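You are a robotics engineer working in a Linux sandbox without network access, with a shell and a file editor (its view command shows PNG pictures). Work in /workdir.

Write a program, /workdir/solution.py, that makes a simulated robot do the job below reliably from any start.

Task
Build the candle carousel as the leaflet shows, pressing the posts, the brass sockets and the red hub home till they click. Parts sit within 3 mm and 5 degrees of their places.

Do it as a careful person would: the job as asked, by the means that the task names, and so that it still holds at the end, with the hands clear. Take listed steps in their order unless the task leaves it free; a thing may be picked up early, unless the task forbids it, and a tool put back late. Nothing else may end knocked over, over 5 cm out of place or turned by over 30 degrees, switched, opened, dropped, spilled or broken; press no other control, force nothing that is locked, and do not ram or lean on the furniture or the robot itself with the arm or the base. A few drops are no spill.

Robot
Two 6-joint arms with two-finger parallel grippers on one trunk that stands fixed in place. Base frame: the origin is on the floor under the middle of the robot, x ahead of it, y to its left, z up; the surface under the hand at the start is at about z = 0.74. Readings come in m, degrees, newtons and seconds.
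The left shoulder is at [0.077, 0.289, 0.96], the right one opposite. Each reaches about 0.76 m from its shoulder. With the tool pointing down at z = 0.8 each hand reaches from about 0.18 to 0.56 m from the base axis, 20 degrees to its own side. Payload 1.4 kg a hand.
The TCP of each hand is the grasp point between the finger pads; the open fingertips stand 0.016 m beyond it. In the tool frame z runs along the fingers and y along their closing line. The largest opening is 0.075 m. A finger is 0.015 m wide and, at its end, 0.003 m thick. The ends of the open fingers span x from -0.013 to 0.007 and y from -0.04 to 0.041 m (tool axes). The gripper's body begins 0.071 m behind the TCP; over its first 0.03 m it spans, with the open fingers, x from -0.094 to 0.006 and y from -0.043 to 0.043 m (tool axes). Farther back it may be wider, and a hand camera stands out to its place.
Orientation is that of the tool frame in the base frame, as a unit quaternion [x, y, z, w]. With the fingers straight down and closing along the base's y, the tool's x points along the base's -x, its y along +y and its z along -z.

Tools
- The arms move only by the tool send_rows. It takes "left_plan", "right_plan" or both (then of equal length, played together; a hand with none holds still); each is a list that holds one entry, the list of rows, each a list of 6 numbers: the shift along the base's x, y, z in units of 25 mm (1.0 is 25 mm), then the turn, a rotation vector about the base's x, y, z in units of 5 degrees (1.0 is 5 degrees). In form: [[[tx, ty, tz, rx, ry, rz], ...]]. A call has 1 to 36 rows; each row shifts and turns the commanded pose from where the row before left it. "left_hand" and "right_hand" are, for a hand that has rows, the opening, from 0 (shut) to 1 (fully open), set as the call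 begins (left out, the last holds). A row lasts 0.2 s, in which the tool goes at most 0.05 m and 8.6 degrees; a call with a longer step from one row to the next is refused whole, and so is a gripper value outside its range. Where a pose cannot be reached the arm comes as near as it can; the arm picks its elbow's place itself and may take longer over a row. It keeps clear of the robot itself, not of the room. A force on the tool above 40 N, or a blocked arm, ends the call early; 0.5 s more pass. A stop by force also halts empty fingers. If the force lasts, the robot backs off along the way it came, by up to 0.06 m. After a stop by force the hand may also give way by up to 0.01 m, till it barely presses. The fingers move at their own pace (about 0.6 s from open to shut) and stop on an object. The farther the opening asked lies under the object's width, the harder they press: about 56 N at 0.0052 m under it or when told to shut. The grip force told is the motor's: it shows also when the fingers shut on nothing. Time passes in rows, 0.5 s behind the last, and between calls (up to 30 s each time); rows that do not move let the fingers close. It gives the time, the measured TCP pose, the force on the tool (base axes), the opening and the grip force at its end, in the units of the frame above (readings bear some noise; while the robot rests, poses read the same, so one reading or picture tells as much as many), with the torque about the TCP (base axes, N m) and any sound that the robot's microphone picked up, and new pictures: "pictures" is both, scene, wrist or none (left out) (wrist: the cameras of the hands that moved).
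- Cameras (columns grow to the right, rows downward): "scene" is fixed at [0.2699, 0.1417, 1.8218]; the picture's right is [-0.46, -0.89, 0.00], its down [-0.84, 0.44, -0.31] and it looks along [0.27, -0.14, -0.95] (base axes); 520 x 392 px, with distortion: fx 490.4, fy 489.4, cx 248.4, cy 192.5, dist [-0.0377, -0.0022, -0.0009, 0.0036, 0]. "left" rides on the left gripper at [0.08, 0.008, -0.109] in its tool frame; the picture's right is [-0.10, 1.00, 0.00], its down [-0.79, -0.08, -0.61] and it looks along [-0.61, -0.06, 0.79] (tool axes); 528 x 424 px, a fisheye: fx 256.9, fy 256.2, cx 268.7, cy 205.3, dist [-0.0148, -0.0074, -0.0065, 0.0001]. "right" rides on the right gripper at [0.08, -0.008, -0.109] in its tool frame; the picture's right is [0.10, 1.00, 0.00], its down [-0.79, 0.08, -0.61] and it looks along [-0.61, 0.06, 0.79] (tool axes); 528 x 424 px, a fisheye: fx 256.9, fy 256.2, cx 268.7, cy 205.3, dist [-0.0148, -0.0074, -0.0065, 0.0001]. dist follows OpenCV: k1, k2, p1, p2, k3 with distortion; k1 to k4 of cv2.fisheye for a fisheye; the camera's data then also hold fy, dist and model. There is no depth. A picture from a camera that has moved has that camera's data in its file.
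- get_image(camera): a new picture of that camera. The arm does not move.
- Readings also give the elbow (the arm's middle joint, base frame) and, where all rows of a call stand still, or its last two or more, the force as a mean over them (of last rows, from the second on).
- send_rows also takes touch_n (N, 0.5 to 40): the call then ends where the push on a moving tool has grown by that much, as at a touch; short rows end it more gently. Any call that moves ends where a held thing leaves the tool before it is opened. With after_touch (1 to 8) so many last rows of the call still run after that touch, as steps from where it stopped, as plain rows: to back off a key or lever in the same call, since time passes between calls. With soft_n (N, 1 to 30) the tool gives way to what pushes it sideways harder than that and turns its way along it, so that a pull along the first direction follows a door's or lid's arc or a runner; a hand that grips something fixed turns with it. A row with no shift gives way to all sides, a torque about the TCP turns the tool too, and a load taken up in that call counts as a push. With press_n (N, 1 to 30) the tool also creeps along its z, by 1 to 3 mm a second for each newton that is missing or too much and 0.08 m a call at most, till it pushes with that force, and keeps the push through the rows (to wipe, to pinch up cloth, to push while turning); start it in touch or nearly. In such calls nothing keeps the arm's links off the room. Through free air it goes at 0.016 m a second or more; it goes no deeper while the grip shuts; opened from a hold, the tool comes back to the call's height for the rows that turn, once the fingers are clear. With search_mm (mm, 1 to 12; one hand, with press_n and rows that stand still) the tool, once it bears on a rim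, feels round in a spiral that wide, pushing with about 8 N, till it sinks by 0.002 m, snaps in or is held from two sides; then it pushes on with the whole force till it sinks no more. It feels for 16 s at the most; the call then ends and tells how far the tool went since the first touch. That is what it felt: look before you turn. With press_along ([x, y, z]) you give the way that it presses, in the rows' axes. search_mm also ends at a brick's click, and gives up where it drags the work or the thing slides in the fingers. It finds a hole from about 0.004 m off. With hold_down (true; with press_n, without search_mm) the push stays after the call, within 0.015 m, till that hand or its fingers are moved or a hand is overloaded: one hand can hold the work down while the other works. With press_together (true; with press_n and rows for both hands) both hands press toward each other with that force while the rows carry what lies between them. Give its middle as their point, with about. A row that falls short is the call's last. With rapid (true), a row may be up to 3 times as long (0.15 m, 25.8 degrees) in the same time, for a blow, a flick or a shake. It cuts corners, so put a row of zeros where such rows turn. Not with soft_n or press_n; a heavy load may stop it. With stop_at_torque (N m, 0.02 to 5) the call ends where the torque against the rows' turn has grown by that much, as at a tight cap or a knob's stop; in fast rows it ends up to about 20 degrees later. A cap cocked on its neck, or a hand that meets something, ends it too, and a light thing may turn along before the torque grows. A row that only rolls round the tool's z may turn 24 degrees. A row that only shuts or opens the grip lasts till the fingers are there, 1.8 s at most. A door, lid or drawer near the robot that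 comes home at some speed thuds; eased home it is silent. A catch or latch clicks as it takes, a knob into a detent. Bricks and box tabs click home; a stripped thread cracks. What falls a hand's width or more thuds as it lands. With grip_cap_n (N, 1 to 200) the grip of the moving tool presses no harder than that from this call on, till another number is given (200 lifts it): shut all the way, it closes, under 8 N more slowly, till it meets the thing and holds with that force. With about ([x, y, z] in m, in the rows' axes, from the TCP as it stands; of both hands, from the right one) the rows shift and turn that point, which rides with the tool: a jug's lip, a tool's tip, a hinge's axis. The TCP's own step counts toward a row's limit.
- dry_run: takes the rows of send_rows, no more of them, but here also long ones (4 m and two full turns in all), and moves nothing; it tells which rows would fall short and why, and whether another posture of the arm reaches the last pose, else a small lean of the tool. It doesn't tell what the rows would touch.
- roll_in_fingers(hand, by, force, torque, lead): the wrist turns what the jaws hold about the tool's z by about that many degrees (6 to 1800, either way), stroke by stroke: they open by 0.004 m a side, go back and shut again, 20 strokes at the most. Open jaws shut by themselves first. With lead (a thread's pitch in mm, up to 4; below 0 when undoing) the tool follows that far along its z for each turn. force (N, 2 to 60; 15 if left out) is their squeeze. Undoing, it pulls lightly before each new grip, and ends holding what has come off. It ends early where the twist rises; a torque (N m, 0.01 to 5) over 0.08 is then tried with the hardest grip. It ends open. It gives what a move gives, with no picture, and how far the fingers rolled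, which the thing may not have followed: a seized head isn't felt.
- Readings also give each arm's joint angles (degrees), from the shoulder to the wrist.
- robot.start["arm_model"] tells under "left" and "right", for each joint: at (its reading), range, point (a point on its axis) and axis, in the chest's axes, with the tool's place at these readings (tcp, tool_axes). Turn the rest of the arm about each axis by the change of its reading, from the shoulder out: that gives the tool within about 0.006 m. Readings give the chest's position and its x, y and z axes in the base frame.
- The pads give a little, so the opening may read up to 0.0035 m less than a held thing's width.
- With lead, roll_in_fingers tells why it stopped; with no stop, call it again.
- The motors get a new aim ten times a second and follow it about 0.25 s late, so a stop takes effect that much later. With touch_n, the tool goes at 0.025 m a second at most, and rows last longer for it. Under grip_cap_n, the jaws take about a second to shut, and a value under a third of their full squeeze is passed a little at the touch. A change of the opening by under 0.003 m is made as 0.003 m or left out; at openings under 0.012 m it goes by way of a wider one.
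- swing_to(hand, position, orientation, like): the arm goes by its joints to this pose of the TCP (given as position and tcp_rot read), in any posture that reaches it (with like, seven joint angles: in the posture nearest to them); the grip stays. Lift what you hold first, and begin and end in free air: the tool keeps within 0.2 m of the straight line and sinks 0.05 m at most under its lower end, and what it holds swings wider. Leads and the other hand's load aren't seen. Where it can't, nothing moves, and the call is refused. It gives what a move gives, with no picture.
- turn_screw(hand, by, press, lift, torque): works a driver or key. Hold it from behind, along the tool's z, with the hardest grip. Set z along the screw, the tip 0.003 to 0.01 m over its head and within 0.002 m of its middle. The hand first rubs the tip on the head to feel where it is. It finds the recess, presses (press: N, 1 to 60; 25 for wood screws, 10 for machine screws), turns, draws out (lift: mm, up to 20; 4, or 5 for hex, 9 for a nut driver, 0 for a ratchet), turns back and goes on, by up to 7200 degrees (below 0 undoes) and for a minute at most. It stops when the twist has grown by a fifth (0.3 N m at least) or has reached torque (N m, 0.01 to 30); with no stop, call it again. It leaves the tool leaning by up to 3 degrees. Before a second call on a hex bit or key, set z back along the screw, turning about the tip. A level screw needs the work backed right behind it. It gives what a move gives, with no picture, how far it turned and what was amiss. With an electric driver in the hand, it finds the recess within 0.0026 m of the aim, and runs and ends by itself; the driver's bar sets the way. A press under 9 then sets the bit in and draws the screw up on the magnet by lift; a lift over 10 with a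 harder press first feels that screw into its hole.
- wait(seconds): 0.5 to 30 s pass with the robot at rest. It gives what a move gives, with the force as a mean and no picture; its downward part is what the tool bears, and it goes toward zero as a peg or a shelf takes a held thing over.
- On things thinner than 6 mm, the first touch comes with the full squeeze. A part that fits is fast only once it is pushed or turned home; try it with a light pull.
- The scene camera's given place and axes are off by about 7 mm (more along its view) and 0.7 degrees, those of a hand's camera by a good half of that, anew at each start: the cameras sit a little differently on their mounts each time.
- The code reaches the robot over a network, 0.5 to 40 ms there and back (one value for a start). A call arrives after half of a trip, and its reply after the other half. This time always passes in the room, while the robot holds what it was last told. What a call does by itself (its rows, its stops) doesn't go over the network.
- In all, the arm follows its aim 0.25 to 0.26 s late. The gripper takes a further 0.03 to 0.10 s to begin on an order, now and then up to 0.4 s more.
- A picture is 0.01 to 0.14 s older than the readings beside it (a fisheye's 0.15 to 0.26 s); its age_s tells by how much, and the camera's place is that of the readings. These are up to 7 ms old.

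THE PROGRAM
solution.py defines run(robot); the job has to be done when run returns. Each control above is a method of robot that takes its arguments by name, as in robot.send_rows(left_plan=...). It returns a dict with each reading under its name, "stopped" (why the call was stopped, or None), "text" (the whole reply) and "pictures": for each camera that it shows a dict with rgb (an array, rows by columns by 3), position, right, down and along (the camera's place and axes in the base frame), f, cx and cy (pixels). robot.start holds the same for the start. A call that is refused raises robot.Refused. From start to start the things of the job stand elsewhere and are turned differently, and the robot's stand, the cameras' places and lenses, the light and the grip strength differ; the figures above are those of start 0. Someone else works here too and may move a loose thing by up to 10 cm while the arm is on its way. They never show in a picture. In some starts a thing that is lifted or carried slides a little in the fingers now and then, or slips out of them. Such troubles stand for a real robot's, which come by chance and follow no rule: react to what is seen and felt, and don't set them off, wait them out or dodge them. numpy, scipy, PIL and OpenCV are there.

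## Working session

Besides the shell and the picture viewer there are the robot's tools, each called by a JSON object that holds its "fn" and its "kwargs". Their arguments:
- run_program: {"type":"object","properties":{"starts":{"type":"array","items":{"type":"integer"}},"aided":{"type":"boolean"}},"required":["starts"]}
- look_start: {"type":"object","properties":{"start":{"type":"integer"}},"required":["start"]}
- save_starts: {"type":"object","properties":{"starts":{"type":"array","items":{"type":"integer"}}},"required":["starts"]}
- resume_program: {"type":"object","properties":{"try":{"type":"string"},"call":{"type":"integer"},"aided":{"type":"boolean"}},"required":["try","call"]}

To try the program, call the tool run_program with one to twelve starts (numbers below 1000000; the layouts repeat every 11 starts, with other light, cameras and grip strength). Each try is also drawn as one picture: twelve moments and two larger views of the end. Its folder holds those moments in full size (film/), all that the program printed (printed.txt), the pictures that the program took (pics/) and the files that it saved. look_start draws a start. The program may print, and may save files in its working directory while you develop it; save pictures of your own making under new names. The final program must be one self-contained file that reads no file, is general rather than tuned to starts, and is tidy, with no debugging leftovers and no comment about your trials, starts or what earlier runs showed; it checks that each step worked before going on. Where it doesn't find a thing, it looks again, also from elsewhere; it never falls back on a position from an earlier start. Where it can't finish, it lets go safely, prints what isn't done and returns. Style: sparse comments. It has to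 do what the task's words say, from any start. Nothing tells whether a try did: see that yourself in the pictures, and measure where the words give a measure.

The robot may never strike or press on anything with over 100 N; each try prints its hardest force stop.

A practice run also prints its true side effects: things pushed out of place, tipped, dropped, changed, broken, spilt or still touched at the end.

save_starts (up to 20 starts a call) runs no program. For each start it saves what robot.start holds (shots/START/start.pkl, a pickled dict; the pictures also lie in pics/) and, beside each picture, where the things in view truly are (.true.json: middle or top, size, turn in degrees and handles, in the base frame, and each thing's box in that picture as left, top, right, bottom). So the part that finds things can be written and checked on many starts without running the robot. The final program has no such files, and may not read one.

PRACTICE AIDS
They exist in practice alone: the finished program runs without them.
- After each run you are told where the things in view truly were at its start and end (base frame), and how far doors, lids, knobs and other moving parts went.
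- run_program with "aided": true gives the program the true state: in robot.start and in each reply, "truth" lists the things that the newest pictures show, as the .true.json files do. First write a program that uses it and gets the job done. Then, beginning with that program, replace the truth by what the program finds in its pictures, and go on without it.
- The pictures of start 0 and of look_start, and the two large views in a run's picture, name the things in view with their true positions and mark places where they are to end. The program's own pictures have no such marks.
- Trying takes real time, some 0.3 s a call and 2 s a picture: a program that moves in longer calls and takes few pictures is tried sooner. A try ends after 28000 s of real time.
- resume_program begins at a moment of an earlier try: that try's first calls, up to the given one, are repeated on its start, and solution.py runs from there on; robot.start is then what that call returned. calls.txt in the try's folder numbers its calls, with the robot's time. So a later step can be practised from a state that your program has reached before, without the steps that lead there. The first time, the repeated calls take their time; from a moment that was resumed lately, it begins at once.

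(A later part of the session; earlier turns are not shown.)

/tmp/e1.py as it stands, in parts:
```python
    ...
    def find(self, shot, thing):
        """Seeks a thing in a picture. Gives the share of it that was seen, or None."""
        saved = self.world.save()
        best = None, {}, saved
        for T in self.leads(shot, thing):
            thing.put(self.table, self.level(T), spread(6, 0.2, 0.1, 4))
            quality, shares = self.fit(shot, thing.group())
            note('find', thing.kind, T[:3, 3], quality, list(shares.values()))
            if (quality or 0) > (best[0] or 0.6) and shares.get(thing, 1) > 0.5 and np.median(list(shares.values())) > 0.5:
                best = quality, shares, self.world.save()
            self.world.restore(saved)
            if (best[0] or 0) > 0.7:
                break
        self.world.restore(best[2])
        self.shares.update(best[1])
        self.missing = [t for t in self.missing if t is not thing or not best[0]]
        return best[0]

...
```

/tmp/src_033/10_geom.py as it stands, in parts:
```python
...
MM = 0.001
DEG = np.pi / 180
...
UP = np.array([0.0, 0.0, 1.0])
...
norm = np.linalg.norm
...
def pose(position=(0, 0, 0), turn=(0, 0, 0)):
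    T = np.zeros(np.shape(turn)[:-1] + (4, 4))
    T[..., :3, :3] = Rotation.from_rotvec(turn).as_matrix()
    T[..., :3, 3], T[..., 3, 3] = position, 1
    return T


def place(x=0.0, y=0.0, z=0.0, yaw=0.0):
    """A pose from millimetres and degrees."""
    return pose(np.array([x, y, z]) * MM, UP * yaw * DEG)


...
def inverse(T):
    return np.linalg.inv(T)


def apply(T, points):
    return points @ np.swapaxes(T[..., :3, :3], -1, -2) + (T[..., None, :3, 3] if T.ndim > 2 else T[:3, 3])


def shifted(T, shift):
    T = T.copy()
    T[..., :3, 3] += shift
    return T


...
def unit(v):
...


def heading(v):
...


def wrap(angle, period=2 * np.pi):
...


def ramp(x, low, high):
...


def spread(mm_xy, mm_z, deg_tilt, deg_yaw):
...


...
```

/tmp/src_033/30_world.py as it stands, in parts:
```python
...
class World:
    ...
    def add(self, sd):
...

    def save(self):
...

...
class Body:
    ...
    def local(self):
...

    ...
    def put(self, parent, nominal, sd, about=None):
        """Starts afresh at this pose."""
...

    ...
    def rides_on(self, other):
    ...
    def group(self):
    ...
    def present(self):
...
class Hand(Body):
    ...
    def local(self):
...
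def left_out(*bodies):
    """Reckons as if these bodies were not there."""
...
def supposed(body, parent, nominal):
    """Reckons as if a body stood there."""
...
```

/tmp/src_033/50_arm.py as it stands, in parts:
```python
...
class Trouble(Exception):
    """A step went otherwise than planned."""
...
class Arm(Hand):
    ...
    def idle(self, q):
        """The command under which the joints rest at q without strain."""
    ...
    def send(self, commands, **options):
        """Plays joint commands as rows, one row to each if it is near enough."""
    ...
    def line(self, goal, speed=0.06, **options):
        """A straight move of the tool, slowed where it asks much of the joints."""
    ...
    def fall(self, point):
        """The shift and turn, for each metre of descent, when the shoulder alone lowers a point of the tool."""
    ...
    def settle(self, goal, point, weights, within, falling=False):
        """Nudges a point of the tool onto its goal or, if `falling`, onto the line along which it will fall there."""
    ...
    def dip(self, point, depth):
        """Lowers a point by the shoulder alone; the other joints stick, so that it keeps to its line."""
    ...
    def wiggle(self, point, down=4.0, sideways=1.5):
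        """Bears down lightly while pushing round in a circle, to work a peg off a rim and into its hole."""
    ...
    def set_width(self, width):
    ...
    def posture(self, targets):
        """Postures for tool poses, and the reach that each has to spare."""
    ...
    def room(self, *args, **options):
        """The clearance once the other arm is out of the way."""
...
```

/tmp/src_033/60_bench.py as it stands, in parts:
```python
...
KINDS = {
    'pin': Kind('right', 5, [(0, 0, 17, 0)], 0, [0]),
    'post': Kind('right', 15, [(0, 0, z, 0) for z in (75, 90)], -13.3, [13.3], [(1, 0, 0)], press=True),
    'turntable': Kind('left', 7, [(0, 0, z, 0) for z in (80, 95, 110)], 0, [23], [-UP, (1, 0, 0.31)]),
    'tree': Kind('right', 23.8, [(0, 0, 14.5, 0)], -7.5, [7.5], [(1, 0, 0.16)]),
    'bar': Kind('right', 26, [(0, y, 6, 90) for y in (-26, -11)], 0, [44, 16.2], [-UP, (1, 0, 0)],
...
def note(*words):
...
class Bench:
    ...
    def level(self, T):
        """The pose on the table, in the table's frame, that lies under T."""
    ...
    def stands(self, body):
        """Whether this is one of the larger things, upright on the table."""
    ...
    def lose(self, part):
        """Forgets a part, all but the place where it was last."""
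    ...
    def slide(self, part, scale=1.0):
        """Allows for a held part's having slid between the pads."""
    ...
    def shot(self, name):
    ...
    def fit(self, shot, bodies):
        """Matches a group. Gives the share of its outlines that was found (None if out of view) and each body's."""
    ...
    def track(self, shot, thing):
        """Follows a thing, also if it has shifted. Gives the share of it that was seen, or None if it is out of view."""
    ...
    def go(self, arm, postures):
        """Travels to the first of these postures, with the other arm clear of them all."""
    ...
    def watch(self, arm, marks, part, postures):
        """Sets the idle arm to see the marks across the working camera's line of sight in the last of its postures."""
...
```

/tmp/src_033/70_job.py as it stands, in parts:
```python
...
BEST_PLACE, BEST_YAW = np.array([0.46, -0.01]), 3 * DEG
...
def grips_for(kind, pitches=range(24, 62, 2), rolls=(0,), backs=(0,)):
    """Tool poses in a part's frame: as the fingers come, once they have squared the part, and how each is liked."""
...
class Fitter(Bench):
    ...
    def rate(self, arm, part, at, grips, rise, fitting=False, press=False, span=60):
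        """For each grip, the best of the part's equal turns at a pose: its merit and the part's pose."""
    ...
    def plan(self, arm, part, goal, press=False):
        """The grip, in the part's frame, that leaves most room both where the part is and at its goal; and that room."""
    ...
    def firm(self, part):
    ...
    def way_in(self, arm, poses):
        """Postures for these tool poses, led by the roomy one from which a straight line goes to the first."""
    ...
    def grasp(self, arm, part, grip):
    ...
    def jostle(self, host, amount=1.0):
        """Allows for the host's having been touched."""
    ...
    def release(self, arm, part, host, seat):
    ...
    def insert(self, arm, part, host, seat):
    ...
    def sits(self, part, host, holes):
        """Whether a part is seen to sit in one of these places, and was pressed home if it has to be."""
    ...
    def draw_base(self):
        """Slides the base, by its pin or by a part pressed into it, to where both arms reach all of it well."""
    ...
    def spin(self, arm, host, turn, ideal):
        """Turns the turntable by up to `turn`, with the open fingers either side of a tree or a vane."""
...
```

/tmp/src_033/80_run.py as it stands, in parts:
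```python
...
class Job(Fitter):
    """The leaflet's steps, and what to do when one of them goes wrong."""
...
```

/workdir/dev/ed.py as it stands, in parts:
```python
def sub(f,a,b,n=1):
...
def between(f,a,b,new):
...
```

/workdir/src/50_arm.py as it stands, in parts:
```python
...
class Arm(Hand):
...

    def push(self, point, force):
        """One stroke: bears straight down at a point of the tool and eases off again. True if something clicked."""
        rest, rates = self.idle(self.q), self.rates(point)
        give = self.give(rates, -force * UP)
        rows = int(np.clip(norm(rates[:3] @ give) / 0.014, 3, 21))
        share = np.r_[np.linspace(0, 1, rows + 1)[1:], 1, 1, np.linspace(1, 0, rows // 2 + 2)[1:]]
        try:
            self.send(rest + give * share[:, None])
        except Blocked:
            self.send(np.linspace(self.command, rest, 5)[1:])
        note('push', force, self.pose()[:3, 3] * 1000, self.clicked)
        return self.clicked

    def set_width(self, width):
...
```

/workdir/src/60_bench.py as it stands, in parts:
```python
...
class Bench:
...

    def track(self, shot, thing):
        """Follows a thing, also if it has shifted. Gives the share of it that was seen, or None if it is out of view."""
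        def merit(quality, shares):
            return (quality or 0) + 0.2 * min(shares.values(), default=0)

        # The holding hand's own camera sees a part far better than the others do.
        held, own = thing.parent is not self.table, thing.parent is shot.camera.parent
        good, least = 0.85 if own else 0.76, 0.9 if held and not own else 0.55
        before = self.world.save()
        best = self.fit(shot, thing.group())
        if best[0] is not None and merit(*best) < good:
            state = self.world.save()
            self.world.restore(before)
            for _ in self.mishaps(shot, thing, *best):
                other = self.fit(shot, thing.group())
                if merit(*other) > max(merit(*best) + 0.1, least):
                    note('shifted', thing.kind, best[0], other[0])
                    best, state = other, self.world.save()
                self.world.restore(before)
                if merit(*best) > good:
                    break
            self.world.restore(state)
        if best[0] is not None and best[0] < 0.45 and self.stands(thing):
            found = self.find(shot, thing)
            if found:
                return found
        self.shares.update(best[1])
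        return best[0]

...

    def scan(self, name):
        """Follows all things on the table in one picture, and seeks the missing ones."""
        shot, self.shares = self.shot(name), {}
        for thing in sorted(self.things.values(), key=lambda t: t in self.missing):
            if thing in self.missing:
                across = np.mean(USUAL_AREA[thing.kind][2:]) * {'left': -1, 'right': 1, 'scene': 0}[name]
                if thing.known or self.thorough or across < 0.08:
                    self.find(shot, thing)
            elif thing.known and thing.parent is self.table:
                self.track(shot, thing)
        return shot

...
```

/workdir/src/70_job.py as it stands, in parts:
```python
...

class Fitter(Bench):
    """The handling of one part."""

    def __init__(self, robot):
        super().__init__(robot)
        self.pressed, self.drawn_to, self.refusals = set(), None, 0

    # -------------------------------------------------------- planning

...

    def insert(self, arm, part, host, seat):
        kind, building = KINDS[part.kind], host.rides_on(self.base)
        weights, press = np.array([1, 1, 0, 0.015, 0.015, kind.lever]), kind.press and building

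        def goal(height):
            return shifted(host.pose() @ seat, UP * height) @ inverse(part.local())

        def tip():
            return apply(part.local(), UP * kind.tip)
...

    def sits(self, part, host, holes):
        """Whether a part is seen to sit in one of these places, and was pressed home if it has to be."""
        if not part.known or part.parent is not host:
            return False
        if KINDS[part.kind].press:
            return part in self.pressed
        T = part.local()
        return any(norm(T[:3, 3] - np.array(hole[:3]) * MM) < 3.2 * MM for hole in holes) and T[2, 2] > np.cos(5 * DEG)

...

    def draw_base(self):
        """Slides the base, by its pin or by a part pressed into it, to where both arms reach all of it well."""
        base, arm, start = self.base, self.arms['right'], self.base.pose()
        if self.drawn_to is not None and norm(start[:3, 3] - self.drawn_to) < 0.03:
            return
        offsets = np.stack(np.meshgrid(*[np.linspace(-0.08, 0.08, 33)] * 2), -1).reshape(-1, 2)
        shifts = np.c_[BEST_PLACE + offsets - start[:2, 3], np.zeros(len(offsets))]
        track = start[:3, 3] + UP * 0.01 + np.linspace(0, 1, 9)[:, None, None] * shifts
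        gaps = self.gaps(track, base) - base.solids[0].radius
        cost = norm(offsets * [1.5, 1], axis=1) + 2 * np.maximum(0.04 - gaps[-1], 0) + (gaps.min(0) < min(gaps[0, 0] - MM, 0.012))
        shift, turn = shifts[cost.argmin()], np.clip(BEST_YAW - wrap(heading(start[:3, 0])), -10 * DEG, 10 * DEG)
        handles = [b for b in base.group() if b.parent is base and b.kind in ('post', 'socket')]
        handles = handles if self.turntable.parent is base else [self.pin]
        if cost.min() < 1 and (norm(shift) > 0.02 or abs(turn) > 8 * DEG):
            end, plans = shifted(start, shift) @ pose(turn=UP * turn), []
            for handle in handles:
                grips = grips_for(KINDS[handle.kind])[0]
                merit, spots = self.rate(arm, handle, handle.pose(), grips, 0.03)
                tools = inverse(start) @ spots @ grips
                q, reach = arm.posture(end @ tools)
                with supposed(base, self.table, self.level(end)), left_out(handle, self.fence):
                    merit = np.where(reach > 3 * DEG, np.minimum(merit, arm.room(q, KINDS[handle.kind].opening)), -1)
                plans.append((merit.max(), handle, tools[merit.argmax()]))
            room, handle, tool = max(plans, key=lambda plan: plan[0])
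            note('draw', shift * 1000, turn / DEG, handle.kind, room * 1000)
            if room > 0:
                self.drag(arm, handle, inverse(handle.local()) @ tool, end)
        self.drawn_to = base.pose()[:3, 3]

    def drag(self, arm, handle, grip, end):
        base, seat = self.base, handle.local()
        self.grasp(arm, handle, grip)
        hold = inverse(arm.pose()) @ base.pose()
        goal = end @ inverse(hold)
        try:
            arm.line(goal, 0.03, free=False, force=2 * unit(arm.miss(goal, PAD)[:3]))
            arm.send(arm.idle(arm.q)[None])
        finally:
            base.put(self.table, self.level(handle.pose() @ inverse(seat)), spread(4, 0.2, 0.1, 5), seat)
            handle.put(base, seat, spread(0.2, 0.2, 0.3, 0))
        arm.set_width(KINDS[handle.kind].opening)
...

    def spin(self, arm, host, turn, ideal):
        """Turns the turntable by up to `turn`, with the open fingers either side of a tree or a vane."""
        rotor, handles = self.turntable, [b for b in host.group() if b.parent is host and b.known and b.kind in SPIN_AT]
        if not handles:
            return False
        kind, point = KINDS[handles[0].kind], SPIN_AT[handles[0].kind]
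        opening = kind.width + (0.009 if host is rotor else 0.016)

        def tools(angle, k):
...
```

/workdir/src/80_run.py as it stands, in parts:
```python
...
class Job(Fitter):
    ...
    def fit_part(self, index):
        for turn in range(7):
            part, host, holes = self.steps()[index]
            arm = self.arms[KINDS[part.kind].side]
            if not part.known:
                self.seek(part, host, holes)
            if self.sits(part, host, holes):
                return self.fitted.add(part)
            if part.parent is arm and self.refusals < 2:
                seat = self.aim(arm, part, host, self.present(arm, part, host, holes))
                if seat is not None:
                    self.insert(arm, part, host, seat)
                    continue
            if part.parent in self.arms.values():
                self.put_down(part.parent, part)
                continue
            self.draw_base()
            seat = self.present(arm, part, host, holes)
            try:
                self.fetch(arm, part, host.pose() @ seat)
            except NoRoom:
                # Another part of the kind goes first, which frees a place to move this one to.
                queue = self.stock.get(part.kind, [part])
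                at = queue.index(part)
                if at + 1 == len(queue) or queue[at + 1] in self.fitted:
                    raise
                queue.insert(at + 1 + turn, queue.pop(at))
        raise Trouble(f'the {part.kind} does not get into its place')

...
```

```bash
cd /workdir/dev; export OMP_NUM_THREADS=1; PYTHONPATH=.:$PYTHONPATH python3 /tmp/e1.py; cat > /tmp/e2.py <<'EOF'
from ed import *
sub('b', """        saved = self.world.save()
        best = None, {}, saved
        for T in self.leads(shot, thing):
            thing.put(self.table, self.level(T), spread(6, 0.2, 0.1, 4))
            quality, shares = self.fit(shot, thing.group())
""", """        saved, rotor = self.world.save(), self.turntable
        best = None, {}, saved
        for T in self.leads(shot, thing):
            thing.put(self.table, self.level(T), spread(6, 0.2, 0.1, 4))
            quality, shares = self.fit(shot, [b for b in thing.group() if not b.parent.rides_on(rotor)])
""")
# 1, 3, 4: insert
sub('a', '''    def push(self, point, force):
        """One stroke: bears straight down at a point of the tool and eases off again. True if something clicked."""
        rest, rates = self.idle(self.q), self.rates(point)
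        give = self.give(rates, -force * UP)
''', '''    def push(self, point, force):
        """One stroke: bears with this force at a point of the tool and eases off again."""
        rest, rates = self.idle(self.q), self.rates(point)
        give = self.give(rates, force)
''')
sub('a', """        note('push', force, self.pose()[:3, 3] * 1000, self.clicked)
        return self.clicked
""", """        note('push', int(-force[2]), force[:2], self.pose()[:3, 3] * 1000, self.clicked)
""")
between('j', "    def insert(self, arm, part, host, seat):", "    def sits(self", '''    def insert(self, arm, part, host, seat, entered=False):
        """Brings a held part to its seat and lets go of it there, or a little short of it if it binds."""
        kind, watched = KINDS[part.kind], False
        weights, press = np.array([1, 1, 0, 0.015, 0.015, kind.lever]), kind.press and host.rides_on(self.base)

        def goal(height):
            return shifted(host.pose() @ seat, UP * height) @ inverse(part.local())

        def tip():
            return apply(part.local(), UP * kind.tip)

        def miss(height):
            return arm.miss(goal(height), tip())

        def look(both):
            self.world.focus = apply(host.pose() @ seat, UP * (kind.tip + kind.depth + 0.005))
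            self.look(arm.side, host, part)
            seen = self.shares.get(part, 0)
            if both and watched:
                if part.parent is arm:
                    self.slide(part, 0.4)
                self.glance(arm.other.side, host, part)
            return max(seen, self.shares.get(part, 0))

        def hover(gate, height):
            back = arm.fall(tip())[:3] * [1, 1, 0] * min(height, 8 * MM)
            arm.line(shifted(goal(gate + height), -back), 0.03, free=miss(gate)[2] < -2 * MM)

        def line_up(gate, bias):
            for i in range(5):
                look(both=i % 2 == 0)
                off = miss(gate - 0.7 * MM)
                aside = norm((off + arm.fall(tip()) * off[2] + np.r_[bias, 0, 0, 0]) * weights)
                note('hover', off * U, aside * 1000)
                if aside > 5 * MM or norm(off[3:5]) > 2.5 * DEG or not 1.5 * MM < -off[2] < 10 * MM:
                    hover(gate, 13 * MM)
                    hover(gate, 5 * MM)
                    continue
                arm.settle(shifted(goal(gate - 0.7 * MM), bias), tip(), weights, 0.45 * MM, falling=True)
                if aside < 1.1 * MM:
                    break
            off = miss(gate)
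            return -0.012 < off[2] < 0 and norm((off + arm.fall(tip()) * off[2])[:2]) < 3.5 * MM

        def over_hole():
            return norm(miss(0)[:2]) < 8 * MM

        def push(force):
            """A part that the hand holds askew binds in its hole, so the push leans toward the hole's axis."""
            aside = miss(0)[:3] * [1, 1, 0]
            if over_hole() and not arm.clicked:
                arm.push(tip(), 0.2 * force * ramp(norm(aside), 0.7 * MM, 3.5 * MM) * unit(aside) - force * UP)

        def enter(gate):
            note('aligned', (miss(gate) + arm.fall(tip()) * (miss(gate)[2] - 0.7 * MM)) * U, miss(gate)[2] * 1000)
            arm.dip(tip(), (4.5 if gate == kind.gates[-1] else 9) * MM - miss(gate)[2])
            note('dip', miss(gate) * U)
            if miss(gate)[2] < 3 * MM and self.firm(part):
                arm.wiggle(tip())
                note('wiggle', miss(gate) * U)
            for force in (19, 27) if press else (8,):
                if (1 if force > 20 else 0) * MM < miss(gate)[2] < 3.5 * MM and self.firm(part):
                    push(force)
                    note('pushed', miss(gate) * U)
            self.jostle(host)
            return arm.clicked or miss(gate)[2] > 3.5 * MM and over_hole()

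        def pass_gate(gate):
            for attempt in range(7):
                hover(gate, 5 * MM)
                bias = (0.5 + 0.15 * attempt) * MM * (attempt > 1) * np.array([np.cos(2.4 * attempt), np.sin(2.4 * attempt), 0])
                if line_up(gate, bias) and enter(gate):
                    return
                self.slide(part, 0.4)
                arm.line(shifted(arm.pose(), UP * max(miss(gate)[2] + 0.012, 0)), 0.03, free=False)
                if press and not self.firm(part):
                    break
            raise Trouble(f'the {part.kind} does not go in')

        def bring_home():
            if not arm.clicked and part.kind != 'socket':
                arm.line(goal(-1.5 * MM), 0.015, free=False)
            note('down', miss(0) * U)
            for force in (19, 25, 30, 35) if press else ():
                push(force)
            for _ in range(2):
                if not press and miss(0)[2] < -1 * MM:
                    arm.wiggle(tip())
            note('seated', miss(0) * U, self.world.x[part.k] * U)
            allowed = 3.5 * MM if part.kind == 'vane' else kind.gates[-1] - 3 * MM if press else 0.6 * kind.gates[-1]
            if -miss(0)[2] > allowed or not over_hole():
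                raise Trouble(f'the {part.kind} does not go home')

        if not entered:
            way = self.way_in(arm, [goal(h) for h in (kind.depth + 0.015, 0, max(kind.depth + 0.015, 0.032), kind.depth + 0.005)])
            mouth = apply(host.pose() @ seat, UP * (kind.tip + kind.depth))
            marks = mouth + np.array([(0, 0, 2), (0, 0, 6), (12, 0, 8), (-12, 0, 8), (0, 12, 8), (0, -12, 8)]) * MM
            watched = self.watch(arm.other, marks, part, way)
            self.go(arm, way)
            self.slide(part, 0.5)
            look(both=False)
            if norm(miss(kind.depth + 0.015)[:3]) > 0.02:
                arm.line(goal(kind.depth + 0.015))
                look(both=False)
        arm.clicked = False
        try:
            for gate in () if entered else kind.gates:
                pass_gate(gate)
            # A part that has slid to the fingertips would be squeezed out by a push; it is gripped anew in its hole.
            if self.firm(part) or not press:
                bring_home()
        except Trouble:
            if not (press and arm.clicked):
                self.refusals += 1
                raise
        short = 0 if arm.clicked else max(-miss(0)[2], 0)
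        if press and (arm.clicked or entered and short < 2 * MM):
            self.pressed.add(part)
        self.release(arm, part, host, shifted(seat, UP * short / 2))
        seen = look(both=True)
        note('placed', part.kind, self.world.x[part.k] * U, seen, part.pose()[:3, 3] * 1000)
        if seen < 0.35 and not (press and arm.clicked):
            self.lose(part)

    def press_again(self, arm, part, host, seat):
        """Takes a new grip on a part that stands in its hole without having clicked, and presses it."""
        self.grasp(arm, part, self.plan(arm, part, host.pose() @ seat, True)[0])
        self.insert(arm, part, host, pose(seat[:3, 3], UP * heading((inverse(host.pose()) @ part.pose())[:3, 0])), entered=True)

''')
sub('b', '''    def scan(self, name):''', '''    def glance(self, name, *wanted):
        """Like `look`, for a camera whose view may be poor: what it does not make out is left as it was."""
        shot, self.shares = self.shot(name), {}
        for root in dict.fromkeys(self.root(b) for b in wanted):
            self.track(shot, root, seeking=False)

    def scan(self, name):''')
sub('b', "    def track(self, shot, thing):", "    def track(self, shot, thing, seeking=True):")
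sub('b', "        if best[0] is not None and best[0] < 0.45 and self.stands(thing):", "        if seeking and best[0] is not None and best[0] < 0.45 and self.stands(thing):")
sub('80_run', """            self.draw_base()
            seat = self.present(arm, part, host, holes)
""", """            if part.parent is host and KINDS[part.kind].press and turn % 4 < 3:
                self.press_again(arm, part, host, place(*holes[0]))
                continue
            self.draw_base()
            seat = self.present(arm, part, host, holes)
""")
EOF
PYTHONPATH=.:$PYTHONPATH python3 /tmp/e2.py; sed -n 60,110p ../src/10_geom.py; python3 t59.py post 031 033 | tail; python3 t59.py hub 031 033 | tail;  python3 t59.py candle 031 033 | tail
```

```text
def adjoint(T):
    R = T[:3, :3]
    return np.block([[R, np.cross(T[:3, 3], R.T).T], [np.zeros((3, 3)), R]])


def unit(v):
    return v / (norm(v, axis=-1, keepdims=True) + 1e-12)


def heading(v):
    return np.arctan2(v[1], v[0])


def wrap(angle, period=2 * np.pi):
    return (angle + period / 2) % period - period / 2


def ramp(x, low, high):
    return np.clip((x - low) / (high - low), 0, 1)


def spread(mm_xy, mm_z, deg_tilt, deg_yaw):
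    return np.array([mm_xy * MM, mm_xy * MM, mm_z * MM, deg_tilt * DEG, deg_tilt * DEG, deg_yaw * DEG])


# ---------------------------------------------------------------- solids

class Solid:
    """Mesh edges (ends and the two face normals) for outlines, and balls for clearance."""
    hides = True

    def finish(self, colour, edges, balls):
        self.colour = colour
        self.a, self.b, self.n0, self.n1 = (np.array(e, float) for e in zip(*edges))
        self.balls = np.array(balls, float).reshape(-1, 4)
        ends = np.vstack([self.a, self.b])
        self.low, self.high = ends.min(0), ends.max(0)
        self.middle, self.size = (self.low + self.high) / 2, norm(self.high - self.low) / 2

    def outline(self, eye):
        view = eye - self.a
        return ((view * self.n0).sum(1) > 0) != ((view * self.n1).sum(1) > 0)


class Lathe(Solid):
    """A body of revolution about z; the profile lists (radius, height) in mm from the bottom up."""

    def __init__(self, colour, profile, at=(0, 0)):
        profile = np.array(profile, float) * MM
        self.at = np.array([*at, 0.0]) * MM
        self.r, self.z = profile[:, 0], profile[:, 1] + 1e-7 * np.arange(len(profile))
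37 Counter({('1', '19!'): 16, ('0', '19!'): 15, ('0', '25!'): 2, ('1', '25!'): 2, ('0', '|'): 1, ('1', '35'): 1})
033_start77 1 | 19 25 30 35 [1.5, -0.5, 5.1] [0.2, -0.9, 1.7] [49.9, 15.8, 52.5]
0 before [0.4 0.6 7.2]±[1.1 0.7 2.8] down [-0.2 -0.1 -1.1]±[1.3 1.  0.7] end [-0.1 -0.1 -0.3]±[1.2 1.  0.4]
1 before [0.9 0.4 6.4]±[1.1 0.6 2.3] down [-0.1 -0.  -1.1]±[1.4 0.5 0.9] end [2.7 0.9 2.7]±[11.2  3.5 11.7]
17 Counter({('13', '25!'): 17})
13 before [ 0.4 -0.3  8.8]±[0.4 0.5 2.9] down [-0.8  0.6 -2.4]±[0.8 0.8 0.5] end [-0.1 -0.2 -0.4]±[0.7 0.7 0.4]
56 Counter({('10', '|'): 22, ('11', '|'): 17, ('12', '|'): 17})
033_start79 10 | [1.8, 1.0, 5.2] [0.3, 0.4, -4.7] [-0.1, 0.4, -5.8]
033_start79 10 | [1.0, 0.7, 7.8] [0.1, 1.6, -7.3] [0.9, 1.0, -6.6]
033_start79 10 | [1.5, 0.7, 5.9] [1.0, -0.4, -5.5] [0.4, 0.1, -7.2]
033_start79 10 | [0.1, 1.8, 7.4] [1.4, -0.7, -6.5] [0.6, 1.0, -6.9]
10 before [ 1.   1.6 10.2]±[0.6 1.  4.5] down [ 0.4  1.1 -1.6]±[0.6 1.1 2.5] end [ 0.4  1.2 -1.1]±[0.5 1.  2.7]
11 before [0.8 0.9 5.5]±[0.3 0.4 1.7] down [0.3 0.4 1.3]±[0.5 0.5 0.4] end [0.3 0.4 1.3]±[0.5 0.5 0.4]
12 before [1.1 0.6 4.7]±[0.5 0.3 0.7] down [0.4 0.6 1.3]±[0.5 0.3 0.3] end [0.4 0.6 1.3]±[0.5 0.3 0.3]
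```

```bash
cd /workdir/dev; export OMP_NUM_THREADS=1; cat > /tmp/e3.py <<'EOF'
from ed import *
sub('j', "            if not arm.clicked and part.kind != 'socket':", "            if not arm.clicked and not (press and part.kind == 'socket'):")
sub('j', "        if press and (arm.clicked or entered and short < 2 * MM):", "        if press and (arm.clicked or entered and self.firm(part) and short < 2 * MM):")
sub('80_run', """            if part.parent is host and KINDS[part.kind].press and turn % 4 < 3:
                self.press_again(arm, part, host, place(*holes[0]))
                continue
            self.draw_base()
            seat = self.present(arm, part, host, holes)
""", """            self.draw_base()
            seat = self.present(arm, part, host, holes)
            if part.parent is host and KINDS[part.kind].press and turn != 4:
                self.press_again(arm, part, host, seat)
                continue
""")
between('j', "    def draw_base(self):", "    def spin(self", '''    def draw_base(self):
        """Slides the base, by its pin or by a part pressed into it, to where both arms reach all of it well."""
        if self.drawn_to is None or norm(self.base.pose()[:3, 3] - self.drawn_to) > 0.03:
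            for _ in range(3):
                plan = self.plan_drag(self.arms['right'])
                if plan is None:
                    break
                self.drag(self.arms['right'], *plan)
            self.drawn_to = self.base.pose()[:3, 3]

    def plan_drag(self, arm):
        """The handle, the grip on it and the shift that do most good; None if none does much."""
        base, start = self.base, self.base.pose()
        offsets = np.stack(np.meshgrid(*[np.linspace(-0.08, 0.08, 33)] * 2), -1).reshape(-1, 2)
        shifts = np.c_[BEST_PLACE + offsets - start[:2, 3], np.zeros(len(offsets))]
        gaps = self.gaps(start[:3, 3] + UP * 0.01 + np.linspace(0, 1, 9)[:, None, None] * shifts, base) - base.solids[0].radius
        least = min(gaps[0, 0] - MM, 0.012)
        cost = norm(offsets * [1.5, 1], axis=1) + 2 * np.maximum(0.04 - gaps[-1], 0) + (gaps.min(0) < least)
        wanted, options = shifts[cost.argmin()] * (cost.min() < 1), []

        def fault(T):
            return norm((T - start)[:3, 3] - wanted) + 0.15 * abs(wrap(heading(T[:3, 0]) - BEST_YAW))

        handles = [b for b in self.pressed if b.parent is base] if self.turntable.parent is base else [self.pin]
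        for handle, shift in product(handles, (wanted, wanted / 2)):
            end = trailed(start, handle.local()[:3, 3], shift)
            if fault(start) - fault(end) > 0.02 and self.gaps(end[None, :3, 3] + UP * 0.01, base) - base.solids[0].radius > least:
                grips = grips_for(KINDS[handle.kind])[0]
                merit, spots = self.rate(arm, handle, handle.pose(), grips, 0.03)
                q, reach = arm.posture(shifted(spots @ grips, shift))
                with supposed(base, self.table, self.level(end)), left_out(handle, self.fence):
                    merit = np.where(reach > 3 * DEG, np.minimum(merit, arm.room(q, KINDS[handle.kind].opening)), -1)
                note('draw', shift * 1000, handle.kind, merit.max() * 1000, fault(start), fault(end))
                if merit.max() > 0:
                    grip = inverse(handle.pose()) @ (spots @ grips)[merit.argmax()]
                    options.append((fault(end) - 3 * min(merit.max(), 6 * MM), (handle, grip, shift)))
        return min(options, key=lambda option: option[0])[1] if options else None

    def drag(self, arm, handle, grip, shift):
        base, seat = self.base, handle.local()
        self.grasp(arm, handle, grip)
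        start, held_at = base.pose(), handle.pose()[:3, 3]
        try:
            arm.line(shifted(arm.pose(), shift), 0.03, free=False, force=2 * unit(shift))
            arm.send(arm.idle(arm.q)[None])
        finally:
            end = trailed(start, seat[:3, 3], (handle.pose()[:3, 3] - held_at) * [1, 1, 0])
            base.put(self.table, self.level(end), spread(4, 0.2, 0.1, 6), seat)
            handle.put(base, seat, spread(0.2, 0.2, 0.3, 0))
        arm.set_width(KINDS[handle.kind].opening)
        arm.line(shifted(arm.pose(), UP * 0.032), 0.04)
        self.look(arm.side, base)
        note('base now', self.world.x[base.k] * U, base.pose()[:3, 3] * 1000, heading(base.pose()[:3, 0]) / DEG)

''')
sub('j', '''class Fitter(Bench):''', '''def trailed(T, handle, shift):
    """Where the base ends when a point of it is drawn along: it swings in behind that point like a trailer."""
    for _ in range(10):
        at, lever = apply(T, handle), T[:3, :3] @ handle * [1, 1, 0]
        T = pose(at + shift / 10, 0.08 * np.cross(lever, shift) / (lever @ lever + 0.075 ** 2)) @ shifted(T, -at)
    return T


class Fitter(Bench):''')
EOF
PYTHONPATH=.:$PYTHONPATH python3 /tmp/e3.py; cat mk.sh wrap.py res.py; awk '/STEP 9/{p=1} p' ../runs/033_start80/notes.txt | grep -v "  fit\|guess" | cut -c1-170 | sed -n 60,100p; grep -h "base now\| draw " ../runs/03*/notes.txt | cut -c1-150 | head -60
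```

```text
cd /workdir; cat src/[1-9]*.py $@ dev/wrap.py > solution.py; python3 -c "import solution"


# ---- development wrapper
import sys as _sys, pickle as _pk, time as _tm, os as _os, traceback as _tb, base64 as _b64
_KEYS = ('stopped', 'text', 'taken', 'truth', 'pictures', 'clock', 'wall')
class _Rec:
    def __init__(s, robot, start):
        s.r = robot; s.start = start; s.Refused = robot.Refused; s.log = [('start', {}, start)]; s.n = 0
    def __getattr__(s, name):
        def f(**k):
            r = getattr(s.r, name)(**k); s.n += 1; r['wall'] = _tm.time()
            s.log.append((name, k, {a: ({c: {x: y for x, y in p.items() if x != 'rgb'} for c, p in b.items()} if a == 'pictures' else b) for a, b in r.items() if a != 'text' or r.get('stopped') or 'reach' in b}))
            if r.get('stopped') or any(k not in _KEYS and not k.startswith(('left', 'right', 'chest')) for k in r): note('REPLY', r.get('stopped'), {k: v for k, v in r.items() if k not in _KEYS and not k.startswith(('left', 'right', 'chest'))})
            return r
        return f
_T0 = _tm.time(); _LOG = []; _SNAP = []; _STATE = []; _CK = {}
def _f(v):
    if isinstance(v, (float, np.floating)): return '%.3g' % v
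    if isinstance(v, (list, tuple)): return '[' + ' '.join(_f(a) for a in v) + ']'
    if isinstance(v, np.ndarray): return '[' + ' '.join('%.1f' % a if abs(v).max() > 1.5 else '%.2f' % a for a in v.ravel()) + ']'
    return str(v)
def note(*w):
    if w[0] == 'fit':
        _, shot, bodies, res = w
        if sum(c for s, c in res) < 1: return
        cam = shot.camera.parent.side if shot.camera.parent else 'scene'
        w = ['  fit', cam, ' '.join('%s:%.2f/%d' % (b.kind[:4], s, c) for b, (s, c) in zip(bodies, res) if c > 0), 's%.1f' % getattr(shot, 'surprise', 0)]
        if hasattr(shot, 'last'):
            o, wt, seen, fit = shot.last; _SNAP.append((REC.n, cam, w[2], (o['uv'] + o['normal'] * fit[:, None]).astype('f2'), wt.astype('f2'), o['plain']))
    _LOG.append('%d %s' % (REC.n, ' '.join(_f(a) for a in w))); open('live.txt', 'a').write(_LOG[-1] + '\n')
def _state(W):
    return [(None if b.parent is None else W.bodies.index(b.parent), b.nominal, b.known) for b in W.bodies]
_match = Shot.match; _QUIET = []; _DISC = []
def _m(s, bodies):
    if _QUIET: return _match(s, bodies)
    W = s.world; first = not _STATE or _STATE[-1][0] != REC.n
    _STATE.append((REC.n, W.bodies.index(s.camera), [W.bodies.index(b) for b in bodies], W.x.copy(), W.P.astype('f4') if first else None,
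                   _state(W), [(b.q, b.play, b.width) for b in W.bodies if b.kind == 'hand'], s.camera.balance, W.focus))
    out = _match(s, bodies); _STATE[-1] += (W.x.copy(),)
    return out
Shot.match = _m
_shot = Bench.shot
def _sh(job, name):
    shot = _shot(job, name); shot.call, shot.name, shot.gains = REC.n, name, shot.camera.balance; return shot
Bench.shot = _sh
_discover = Job.discover
def _dc(job, part, shots, seats, poses, least):
    W = job.world; ix = W.bodies.index
    rec = dict(n=REC.n, part=ix(part), shots=[(s.call, s.name, s.gains, s.camera.nominal if s.camera.kind == 'still' else None) for s in shots], x=W.x.copy(), P=W.P.copy(),
               bodies=_state(W), hands=[(b.q, b.play, b.width) for b in W.bodies if b.kind == 'hand'], seats=[(ix(h), s) for h, s in seats], poses=poses, least=least)
    _QUIET.append(1)
    try: return _discover(job, part, shots, seats, poses, least)
    finally: _QUIET.pop(); rec['result'] = (part.known, ix(part.parent), part.local()); _DISC.append(rec)
Job.discover = _dc
_ARM = ('q', 'play', 'width', 'breakaway', 'command', 'doubt', 'gripping')
_fit_part = Job.fit_part
def _ids(W, bs): return [W.bodies.index(b) for b in bs]
def _fp(job, index):
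    W = job.world; global STEP; STEP = index
    if any(c['done'] == index for c in _CK.values()): return _fit_part(job, index)
    _CK[REC.n] = dict(n=REC.n, missing=_ids(W, job.missing), fitted=_ids(W, job.fitted), pressed=_ids(W, job.pressed), stock={k: _ids(W, v) for k, v in job.stock.items()},
                      drawn_to=job.drawn_to, x=W.x.copy(), P=W.P.copy(), bodies=_state(W), done=index,
                      arms={s: {k: np.copy(getattr(m, k)) if k not in ('width', 'gripping') else getattr(m, k) for k in _ARM} for s, m in job.arms.items()},
                      balance={c: getattr(b, 'balance', None) for c, b in job.cameras.items()}, rnd=RANDOM.bit_generator.state)
    note('STEP', index, job.steps()[index][0].kind, 'cpu %.0f wall %.0f' % (_tm.process_time(), _tm.time() - _T0))
    return _fit_part(job, index)
Job.fit_part = _fp
_init = Job.__init__
def _i(job, robot):
    _init(job, robot)
    if RESUME:
        c, W = RESUME[1], job.world; W.x, W.P = c['x'], c['P']; RANDOM.bit_generator.state = c['rnd']; job.missing = [W.bodies[i] for i in c['missing']]; job.drawn_to = c['drawn_to']
        if 'fitted' in c:
            job.fitted, job.pressed = ({W.bodies[i] for i in c[k]} for k in ('fitted', 'pressed')); job.stock = {k: [W.bodies[i] for i in v] for k, v in c['stock'].items()}
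        else:
            job.fitted = {s[0] for s in job.steps()[:c['done']]}; job.pressed = set(job.fitted)
        for b, (p, nom, kn) in zip(W.bodies, c['bodies']): b.parent, b.nominal, b.known = None if p is None else W.bodies[p], nom, kn
        for s, m in job.arms.items():
            m.__dict__.update(c['arms'][s])
            for f, sg in zip(m.fingers, (-1, 1)): f.nominal = pose((0, sg * m.width / 2, 0))
        for n, b in c['balance'].items():
            if b is not None: job.cameras[n].balance = b
Job.__init__ = _i
RESUME = _pk.loads(_b64.b64decode(RESUME)) if 'RESUME' in globals() else None
_run = run
def run(robot):
    global REC
    REC = _Rec(robot, RESUME[0] if RESUME else robot.start); np.set_printoptions(precision=2, suppress=True, linewidth=190)
    if RESUME: REC.n = RESUME[1]['n']; REC.log += [('', {}, {})] * REC.n
    try: _run(REC)
    except Exception: print(' < '.join(f.name for f in _tb.extract_tb(_sys.exc_info()[2])[::-1][:5]), _tb.format_exc().strip().split('\n')[-1]); open('tb.txt', 'w').write(_tb.format_exc())
    finally:
        for n, v in dict(log=REC.log, snap=_SNAP, state=_STATE, ck=_CK, disc=_DISC).items(): _pk.dump(v, open(n + '.pkl', 'wb'))
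        open('notes.txt', 'w').write('\n'.join(_LOG) + '\n'); print('cpu %.0f calls %d' % (_tm.process_time(), REC.n))
# ---- practice only: lets go of a part on purpose, to try the recovery
DROPS = globals().get('DROPS', {}); STEP = None; _RNG = None; _LEFT = {}
_send = Arm.send
def _sd(arm, commands, **opt):
    global _RNG
    if _RNG is None: _RNG = np.random.default_rng([int(REC.start['pictures']['scene']['rgb'].sum()), globals().get('SEED', 0)])
    part = next((b for b in arm.world.bodies if b.parent is arm and b.kind in KINDS), None)
    frames = [f.name for f in _tb.extract_stack()]
    if part and STEP in DROPS and arm.gripping and len(commands) > 5 and 'drag' not in frames and 'draw_vane' not in frames and 'follow' in frames:
        key = STEP
        if key not in _LEFT: _LEFT[key] = _RNG.uniform(*DROPS[key])
        if 0 <= _LEFT[key] < 1:
            cut = int(2 + _LEFT[key] * (len(commands) - 4)); _LEFT[key] = -1
            _send(arm, commands[:cut]); hand = arm.side + '_hand'
            _send(arm, np.vstack([commands[cut:cut + 2], commands[cut + 1]]), **{hand: min((arm.width + 0.014) / FULL_WIDTH, 1)})
            _send(arm, arm.command[None] + 0, **{hand: min((arm.width + 0.004) / FULL_WIDTH, 1)})
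            _send(arm, arm.q[None], **{hand: 0.0}); arm.doubt = 400 * arm.DRIFT
            note('INJECT', part.kind, part.pose()[:3, 3] * 1000, arm.width)
            raise Trouble('injected drop')
        _LEFT[key] -= 1
    return _send(arm, commands, **opt)
Arm.send = _sd
if DROPS:
    _persist = Job.persist
    def _ps(job, action, *args):
        try: return _persist(job, action, *args)
        except Trouble as t:
            if action != job.fit_part: raise
            note('FAILED', args, t); print('FAILED', args, t); job.fitted.add(job.steps()[args[0]][0])
            for arm in job.arms.values():
                if job.load(arm): job.lose(job.load(arm)); arm.set_width(arm.width + 0.016)
    Job.persist = _ps
# res.py RUN step [stop]: builds solution.py that resumes at the start of a step
import sys,glob,pickle,base64,os
d=sorted(glob.glob(f'/workdir/runs/{sys.argv[1]}*'))[0]; ck=pickle.load(open(d+'/ck.pkl','rb')); start=pickle.load(open(d+'/log.pkl','rb'))[0][2]
c=next(c for c in ck.values() if c['done']==int(sys.argv[2]))
extra=f"\nRESUME = {base64.b64encode(pickle.dumps((start,c)))!r}\n"
if len(sys.argv)>3: extra+=f"_steps = Job.steps\nJob.steps = lambda s: _steps(s)[:{sys.argv[3]}]\n"
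open('/tmp/res.py','w').write(extra); os.system('sh /workdir/dev/mk.sh /tmp/res.py'); print(d.split('/')[-1],'call',c['n'])
563 route 2 0 1
565 route 4 0 44
575 grip miss [0.81 0.39 0.44 -0.47 -0.52 -0.04]
577 width 0.0196
583 TROUBLE the base is not where it was draw_base drag look
588 withdraw [-16.9 1.4 10.6]
589 withdraw [-4.0 0.3 -0.0]
590 route 3 0 7
593 route 2 0 1
595 route 2 0 1
597 route 2 0 1
599 route 2 0 1
601 route 2 0 1
603 route 2 0 1
605 route 2 0 1
607 route 2 0 1
608 route 2 0 1
610 find base 0.387 [0.40 -0.04 0.74] 0.397 [0.831 0.594 0.155 0.0751 0.0232 0.131 0.0649]
610 TROUBLE not found: base persist recover survey
613 find base 0.388 [0.40 -0.04 0.74] 0.397 [0.829 0.606 0.158 0.0766 0.0246 0.131 0.0623 0.0095]
615 route 2 0 1
617 route 2 0 1
619 route 2 0 1
621 route 2 0 1
623 route 2 0 1
625 route 2 0 1
627 route 2 0 1
629 route 2 0 1
631 route 2 0 1
632 route 2 0 1
634 find base 0.388 [0.40 -0.04 0.74] 0.405 [0.83 0.596 0.127 0.0606 0.0112 0.188 0.0231 0.00609]
634 TROUBLE not found: base persist recover survey
637 find base 0.388 [0.40 -0.04 0.74] 0.393 [0.829 0.588 0.15 0.0692 0.024 0.104 0.0554 0.00898]
639 route 2 0 1
641 route 2 0 1
643 route 2 0 1
645 route 2 0 1
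647 route 2 0 1
649 route 2 0 1
651 route 2 0 1
653 route 2 0 1
13 draw [-11.6 20.0 0.0] 3.64 pin 7.4
32 base now [-1.07 -1.08 0.10 -0.05 0.09 -0.13] [465.6 -20.8 740.3] 1.06
13 draw [-36.7 26.0 0.0] 8.42 pin 7.26
35 base now [-1.6 1.7 -0.0 0.0 0.0 -3.9] [465.8 -18.8 740.5] -3.39
13 draw [-4.7 30.3 0.0] -2.85 pin 7.51
34 base now [-0.7 -1.2 0.1 0.0 0.1 6.6] [465.7 -23.3 740.5] 7.13
13 draw [-66.3 25.1 0.0] 8.31 pin 7.24
31 base now [-2.0 1.3 0.0 -0.0 0.0 -6.6] [465.3 -16.8 740.3] -5.42
13 draw [-28.4 -9.6 0.0] 5.45 pin 7.3
30 base now [-0.3 -1.1 0.0 -0.0 0.1 -6.4] [465.1 -56.2 739.9] -3.73
13 draw [-25.5 -17.4 0.0] 3.42 pin 7.39
30 base now [-1.5 -1.1 0.0 -0.0 -0.0 -4.7] [459.6 -72.5 740.4] -1.95
13 draw [-41.7 19.8 0.0] 6.05 pin 7.27
30 base now [-2.3 0.6 0.1 -0.1 0.0 -5.1] [462.1 -19.2 740.7] -3.48
13 draw [-80.0 4.0 0.0] 2.7 pin 7.35
29 base now [-1.7 -1.2 0.1 -0.0 0.0 -5.0] [464.3 -45.9 740.4] -4.04
13 draw [-39.3 22.3 0.0] 1.54 pin 7.34
30 base now [-3.2 2.0 0.1 -0.1 0.0 -1.1] [458.2 -27.8 739.9] -0.804
13 draw [-12.3 20.0 0.0] 3.59 pin 7.36
31 base now [-1.25 -0.96 0.04 0.00 -0.01 -0.42] [461.8 -15.2 739.3] 1.39
13 draw [-34.9 33.6 0.0] 9.36 pin 7.26
31 base now [-0.6 -0.3 0.0 -0.0 0.1 -4.4] [464.7 -16.4 739.7] -3.32
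13 draw [-4.4 31.2 0.0] -2.17 pin 7.36
33 base now [-1.5 -0.6 0.1 -0.1 0.1 6.0] [460.7 -22.6 740.2] 7.41
13 draw [-29.6 30.5 0.0] 8.05 pin 7.3
36 base now [-0.7 -0.9 0.1 -0.0 0.1 -3.4] [464.7 -16.8 740.6] -2.06
13 draw [-70.3 17.6 0.0] 4.57 pin 7.26
30 base now [-3.5 1.8 0.0 -0.0 -0.0 -8.7] [465.3 -19.0 740.5] -9.77
13 draw [-67.6 28.1 0.0] 8.72 pin 7.16
32 base now [-1.7 0.6 0.0 -0.0 0.0 -7.6] [464.9 -15.8 740.3] -6.12
13 draw [-69.5 17.2 0.0] 4.49 pin 7.22
30 base now [-2.5 2.6 0.0 -0.0 -0.0 -6.9] [465.2 -18.7 740.6] -7.6
13 draw [-67.0 27.5 0.0] 8.48 pin 7.23
35 base now [-1.5 1.3 0.0 -0.0 0.1 -6.6] [464.9 -16.7 740.6] -5.26
13 draw [-29.3 -10.1 0.0] 5.51 pin 7.37
31 base now [-0.0 0.1 -0.0 0.0 -0.0 -2.9] [465.7 -54.6 739.6] -0.172
13 draw [-24.1 -16.2 0.0] 3.5 pin 7.37
36 base now [-0.6 -0.9 -0.0 0.0 -0.0 -5.1] [460.4 -74.2 740.5] -2.24
13 draw [-44.2 23.3 0.0] 5.78 pin 7.32
38 base now [-1.7 0.5 0.1 -0.0 0.0 -3.8] [463.8 -17.7 740.2] -2.18
13 draw [-78.8 3.4 0.0] 2.64 pin 7.36
32 base now [-1.1 1.0 0.1 -0.0 0.1 -4.5] [463.4 -44.3 740.5] -3.57
13 draw [-39.7 22.7 0.0] 1.68 pin 7.32
30 base now [-1.9 0.8 0.1 -0.0 -0.0 -2.6] [460.1 -28.9 739.8] -2.57
560 draw [84.6 80.8 0.0] 10 socket 8.95
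13 draw [-9.7 18.2 0.0] 3.5 pin 7.39
38 base now [-1.48 -0.27 0.11 -0.02 0.09 1.01] [463.5 -16.5 740.3] 2.35
13 draw [-29.6 27.3 0.0] 7.69 pin 7.3
32 base now [-2.0 -0.2 0.1 -0.0 0.1 -2.8] [465.1 -16.3 740.8] -1.85
```

```bash
cd /workdir/dev; cat > /tmp/cfg.py <<'EOF'

_fp0 = Job.fit_part; _DONE = set()
def _test(job, index):
    global BEST_PLACE
    if index in (3, 11) and index not in _DONE:
        _DONE.add(index); keep = BEST_PLACE
        a = np.random.default_rng([index, int(job.robot.start['pictures']['scene']['rgb'].sum())]).uniform(0, 6.28)
        BEST_PLACE = keep + 0.08 * np.array([np.cos(a), np.sin(a)]); job.drawn_to = None
        note('DRAGTEST', BEST_PLACE)
        try: job.draw_base()
        finally: BEST_PLACE = keep; job.drawn_to = None
    return _fp0(job, index)
Job.fit_part = _test
EOF
sh mk.sh /tmp/cfg.py
```

```text
(no output)
```

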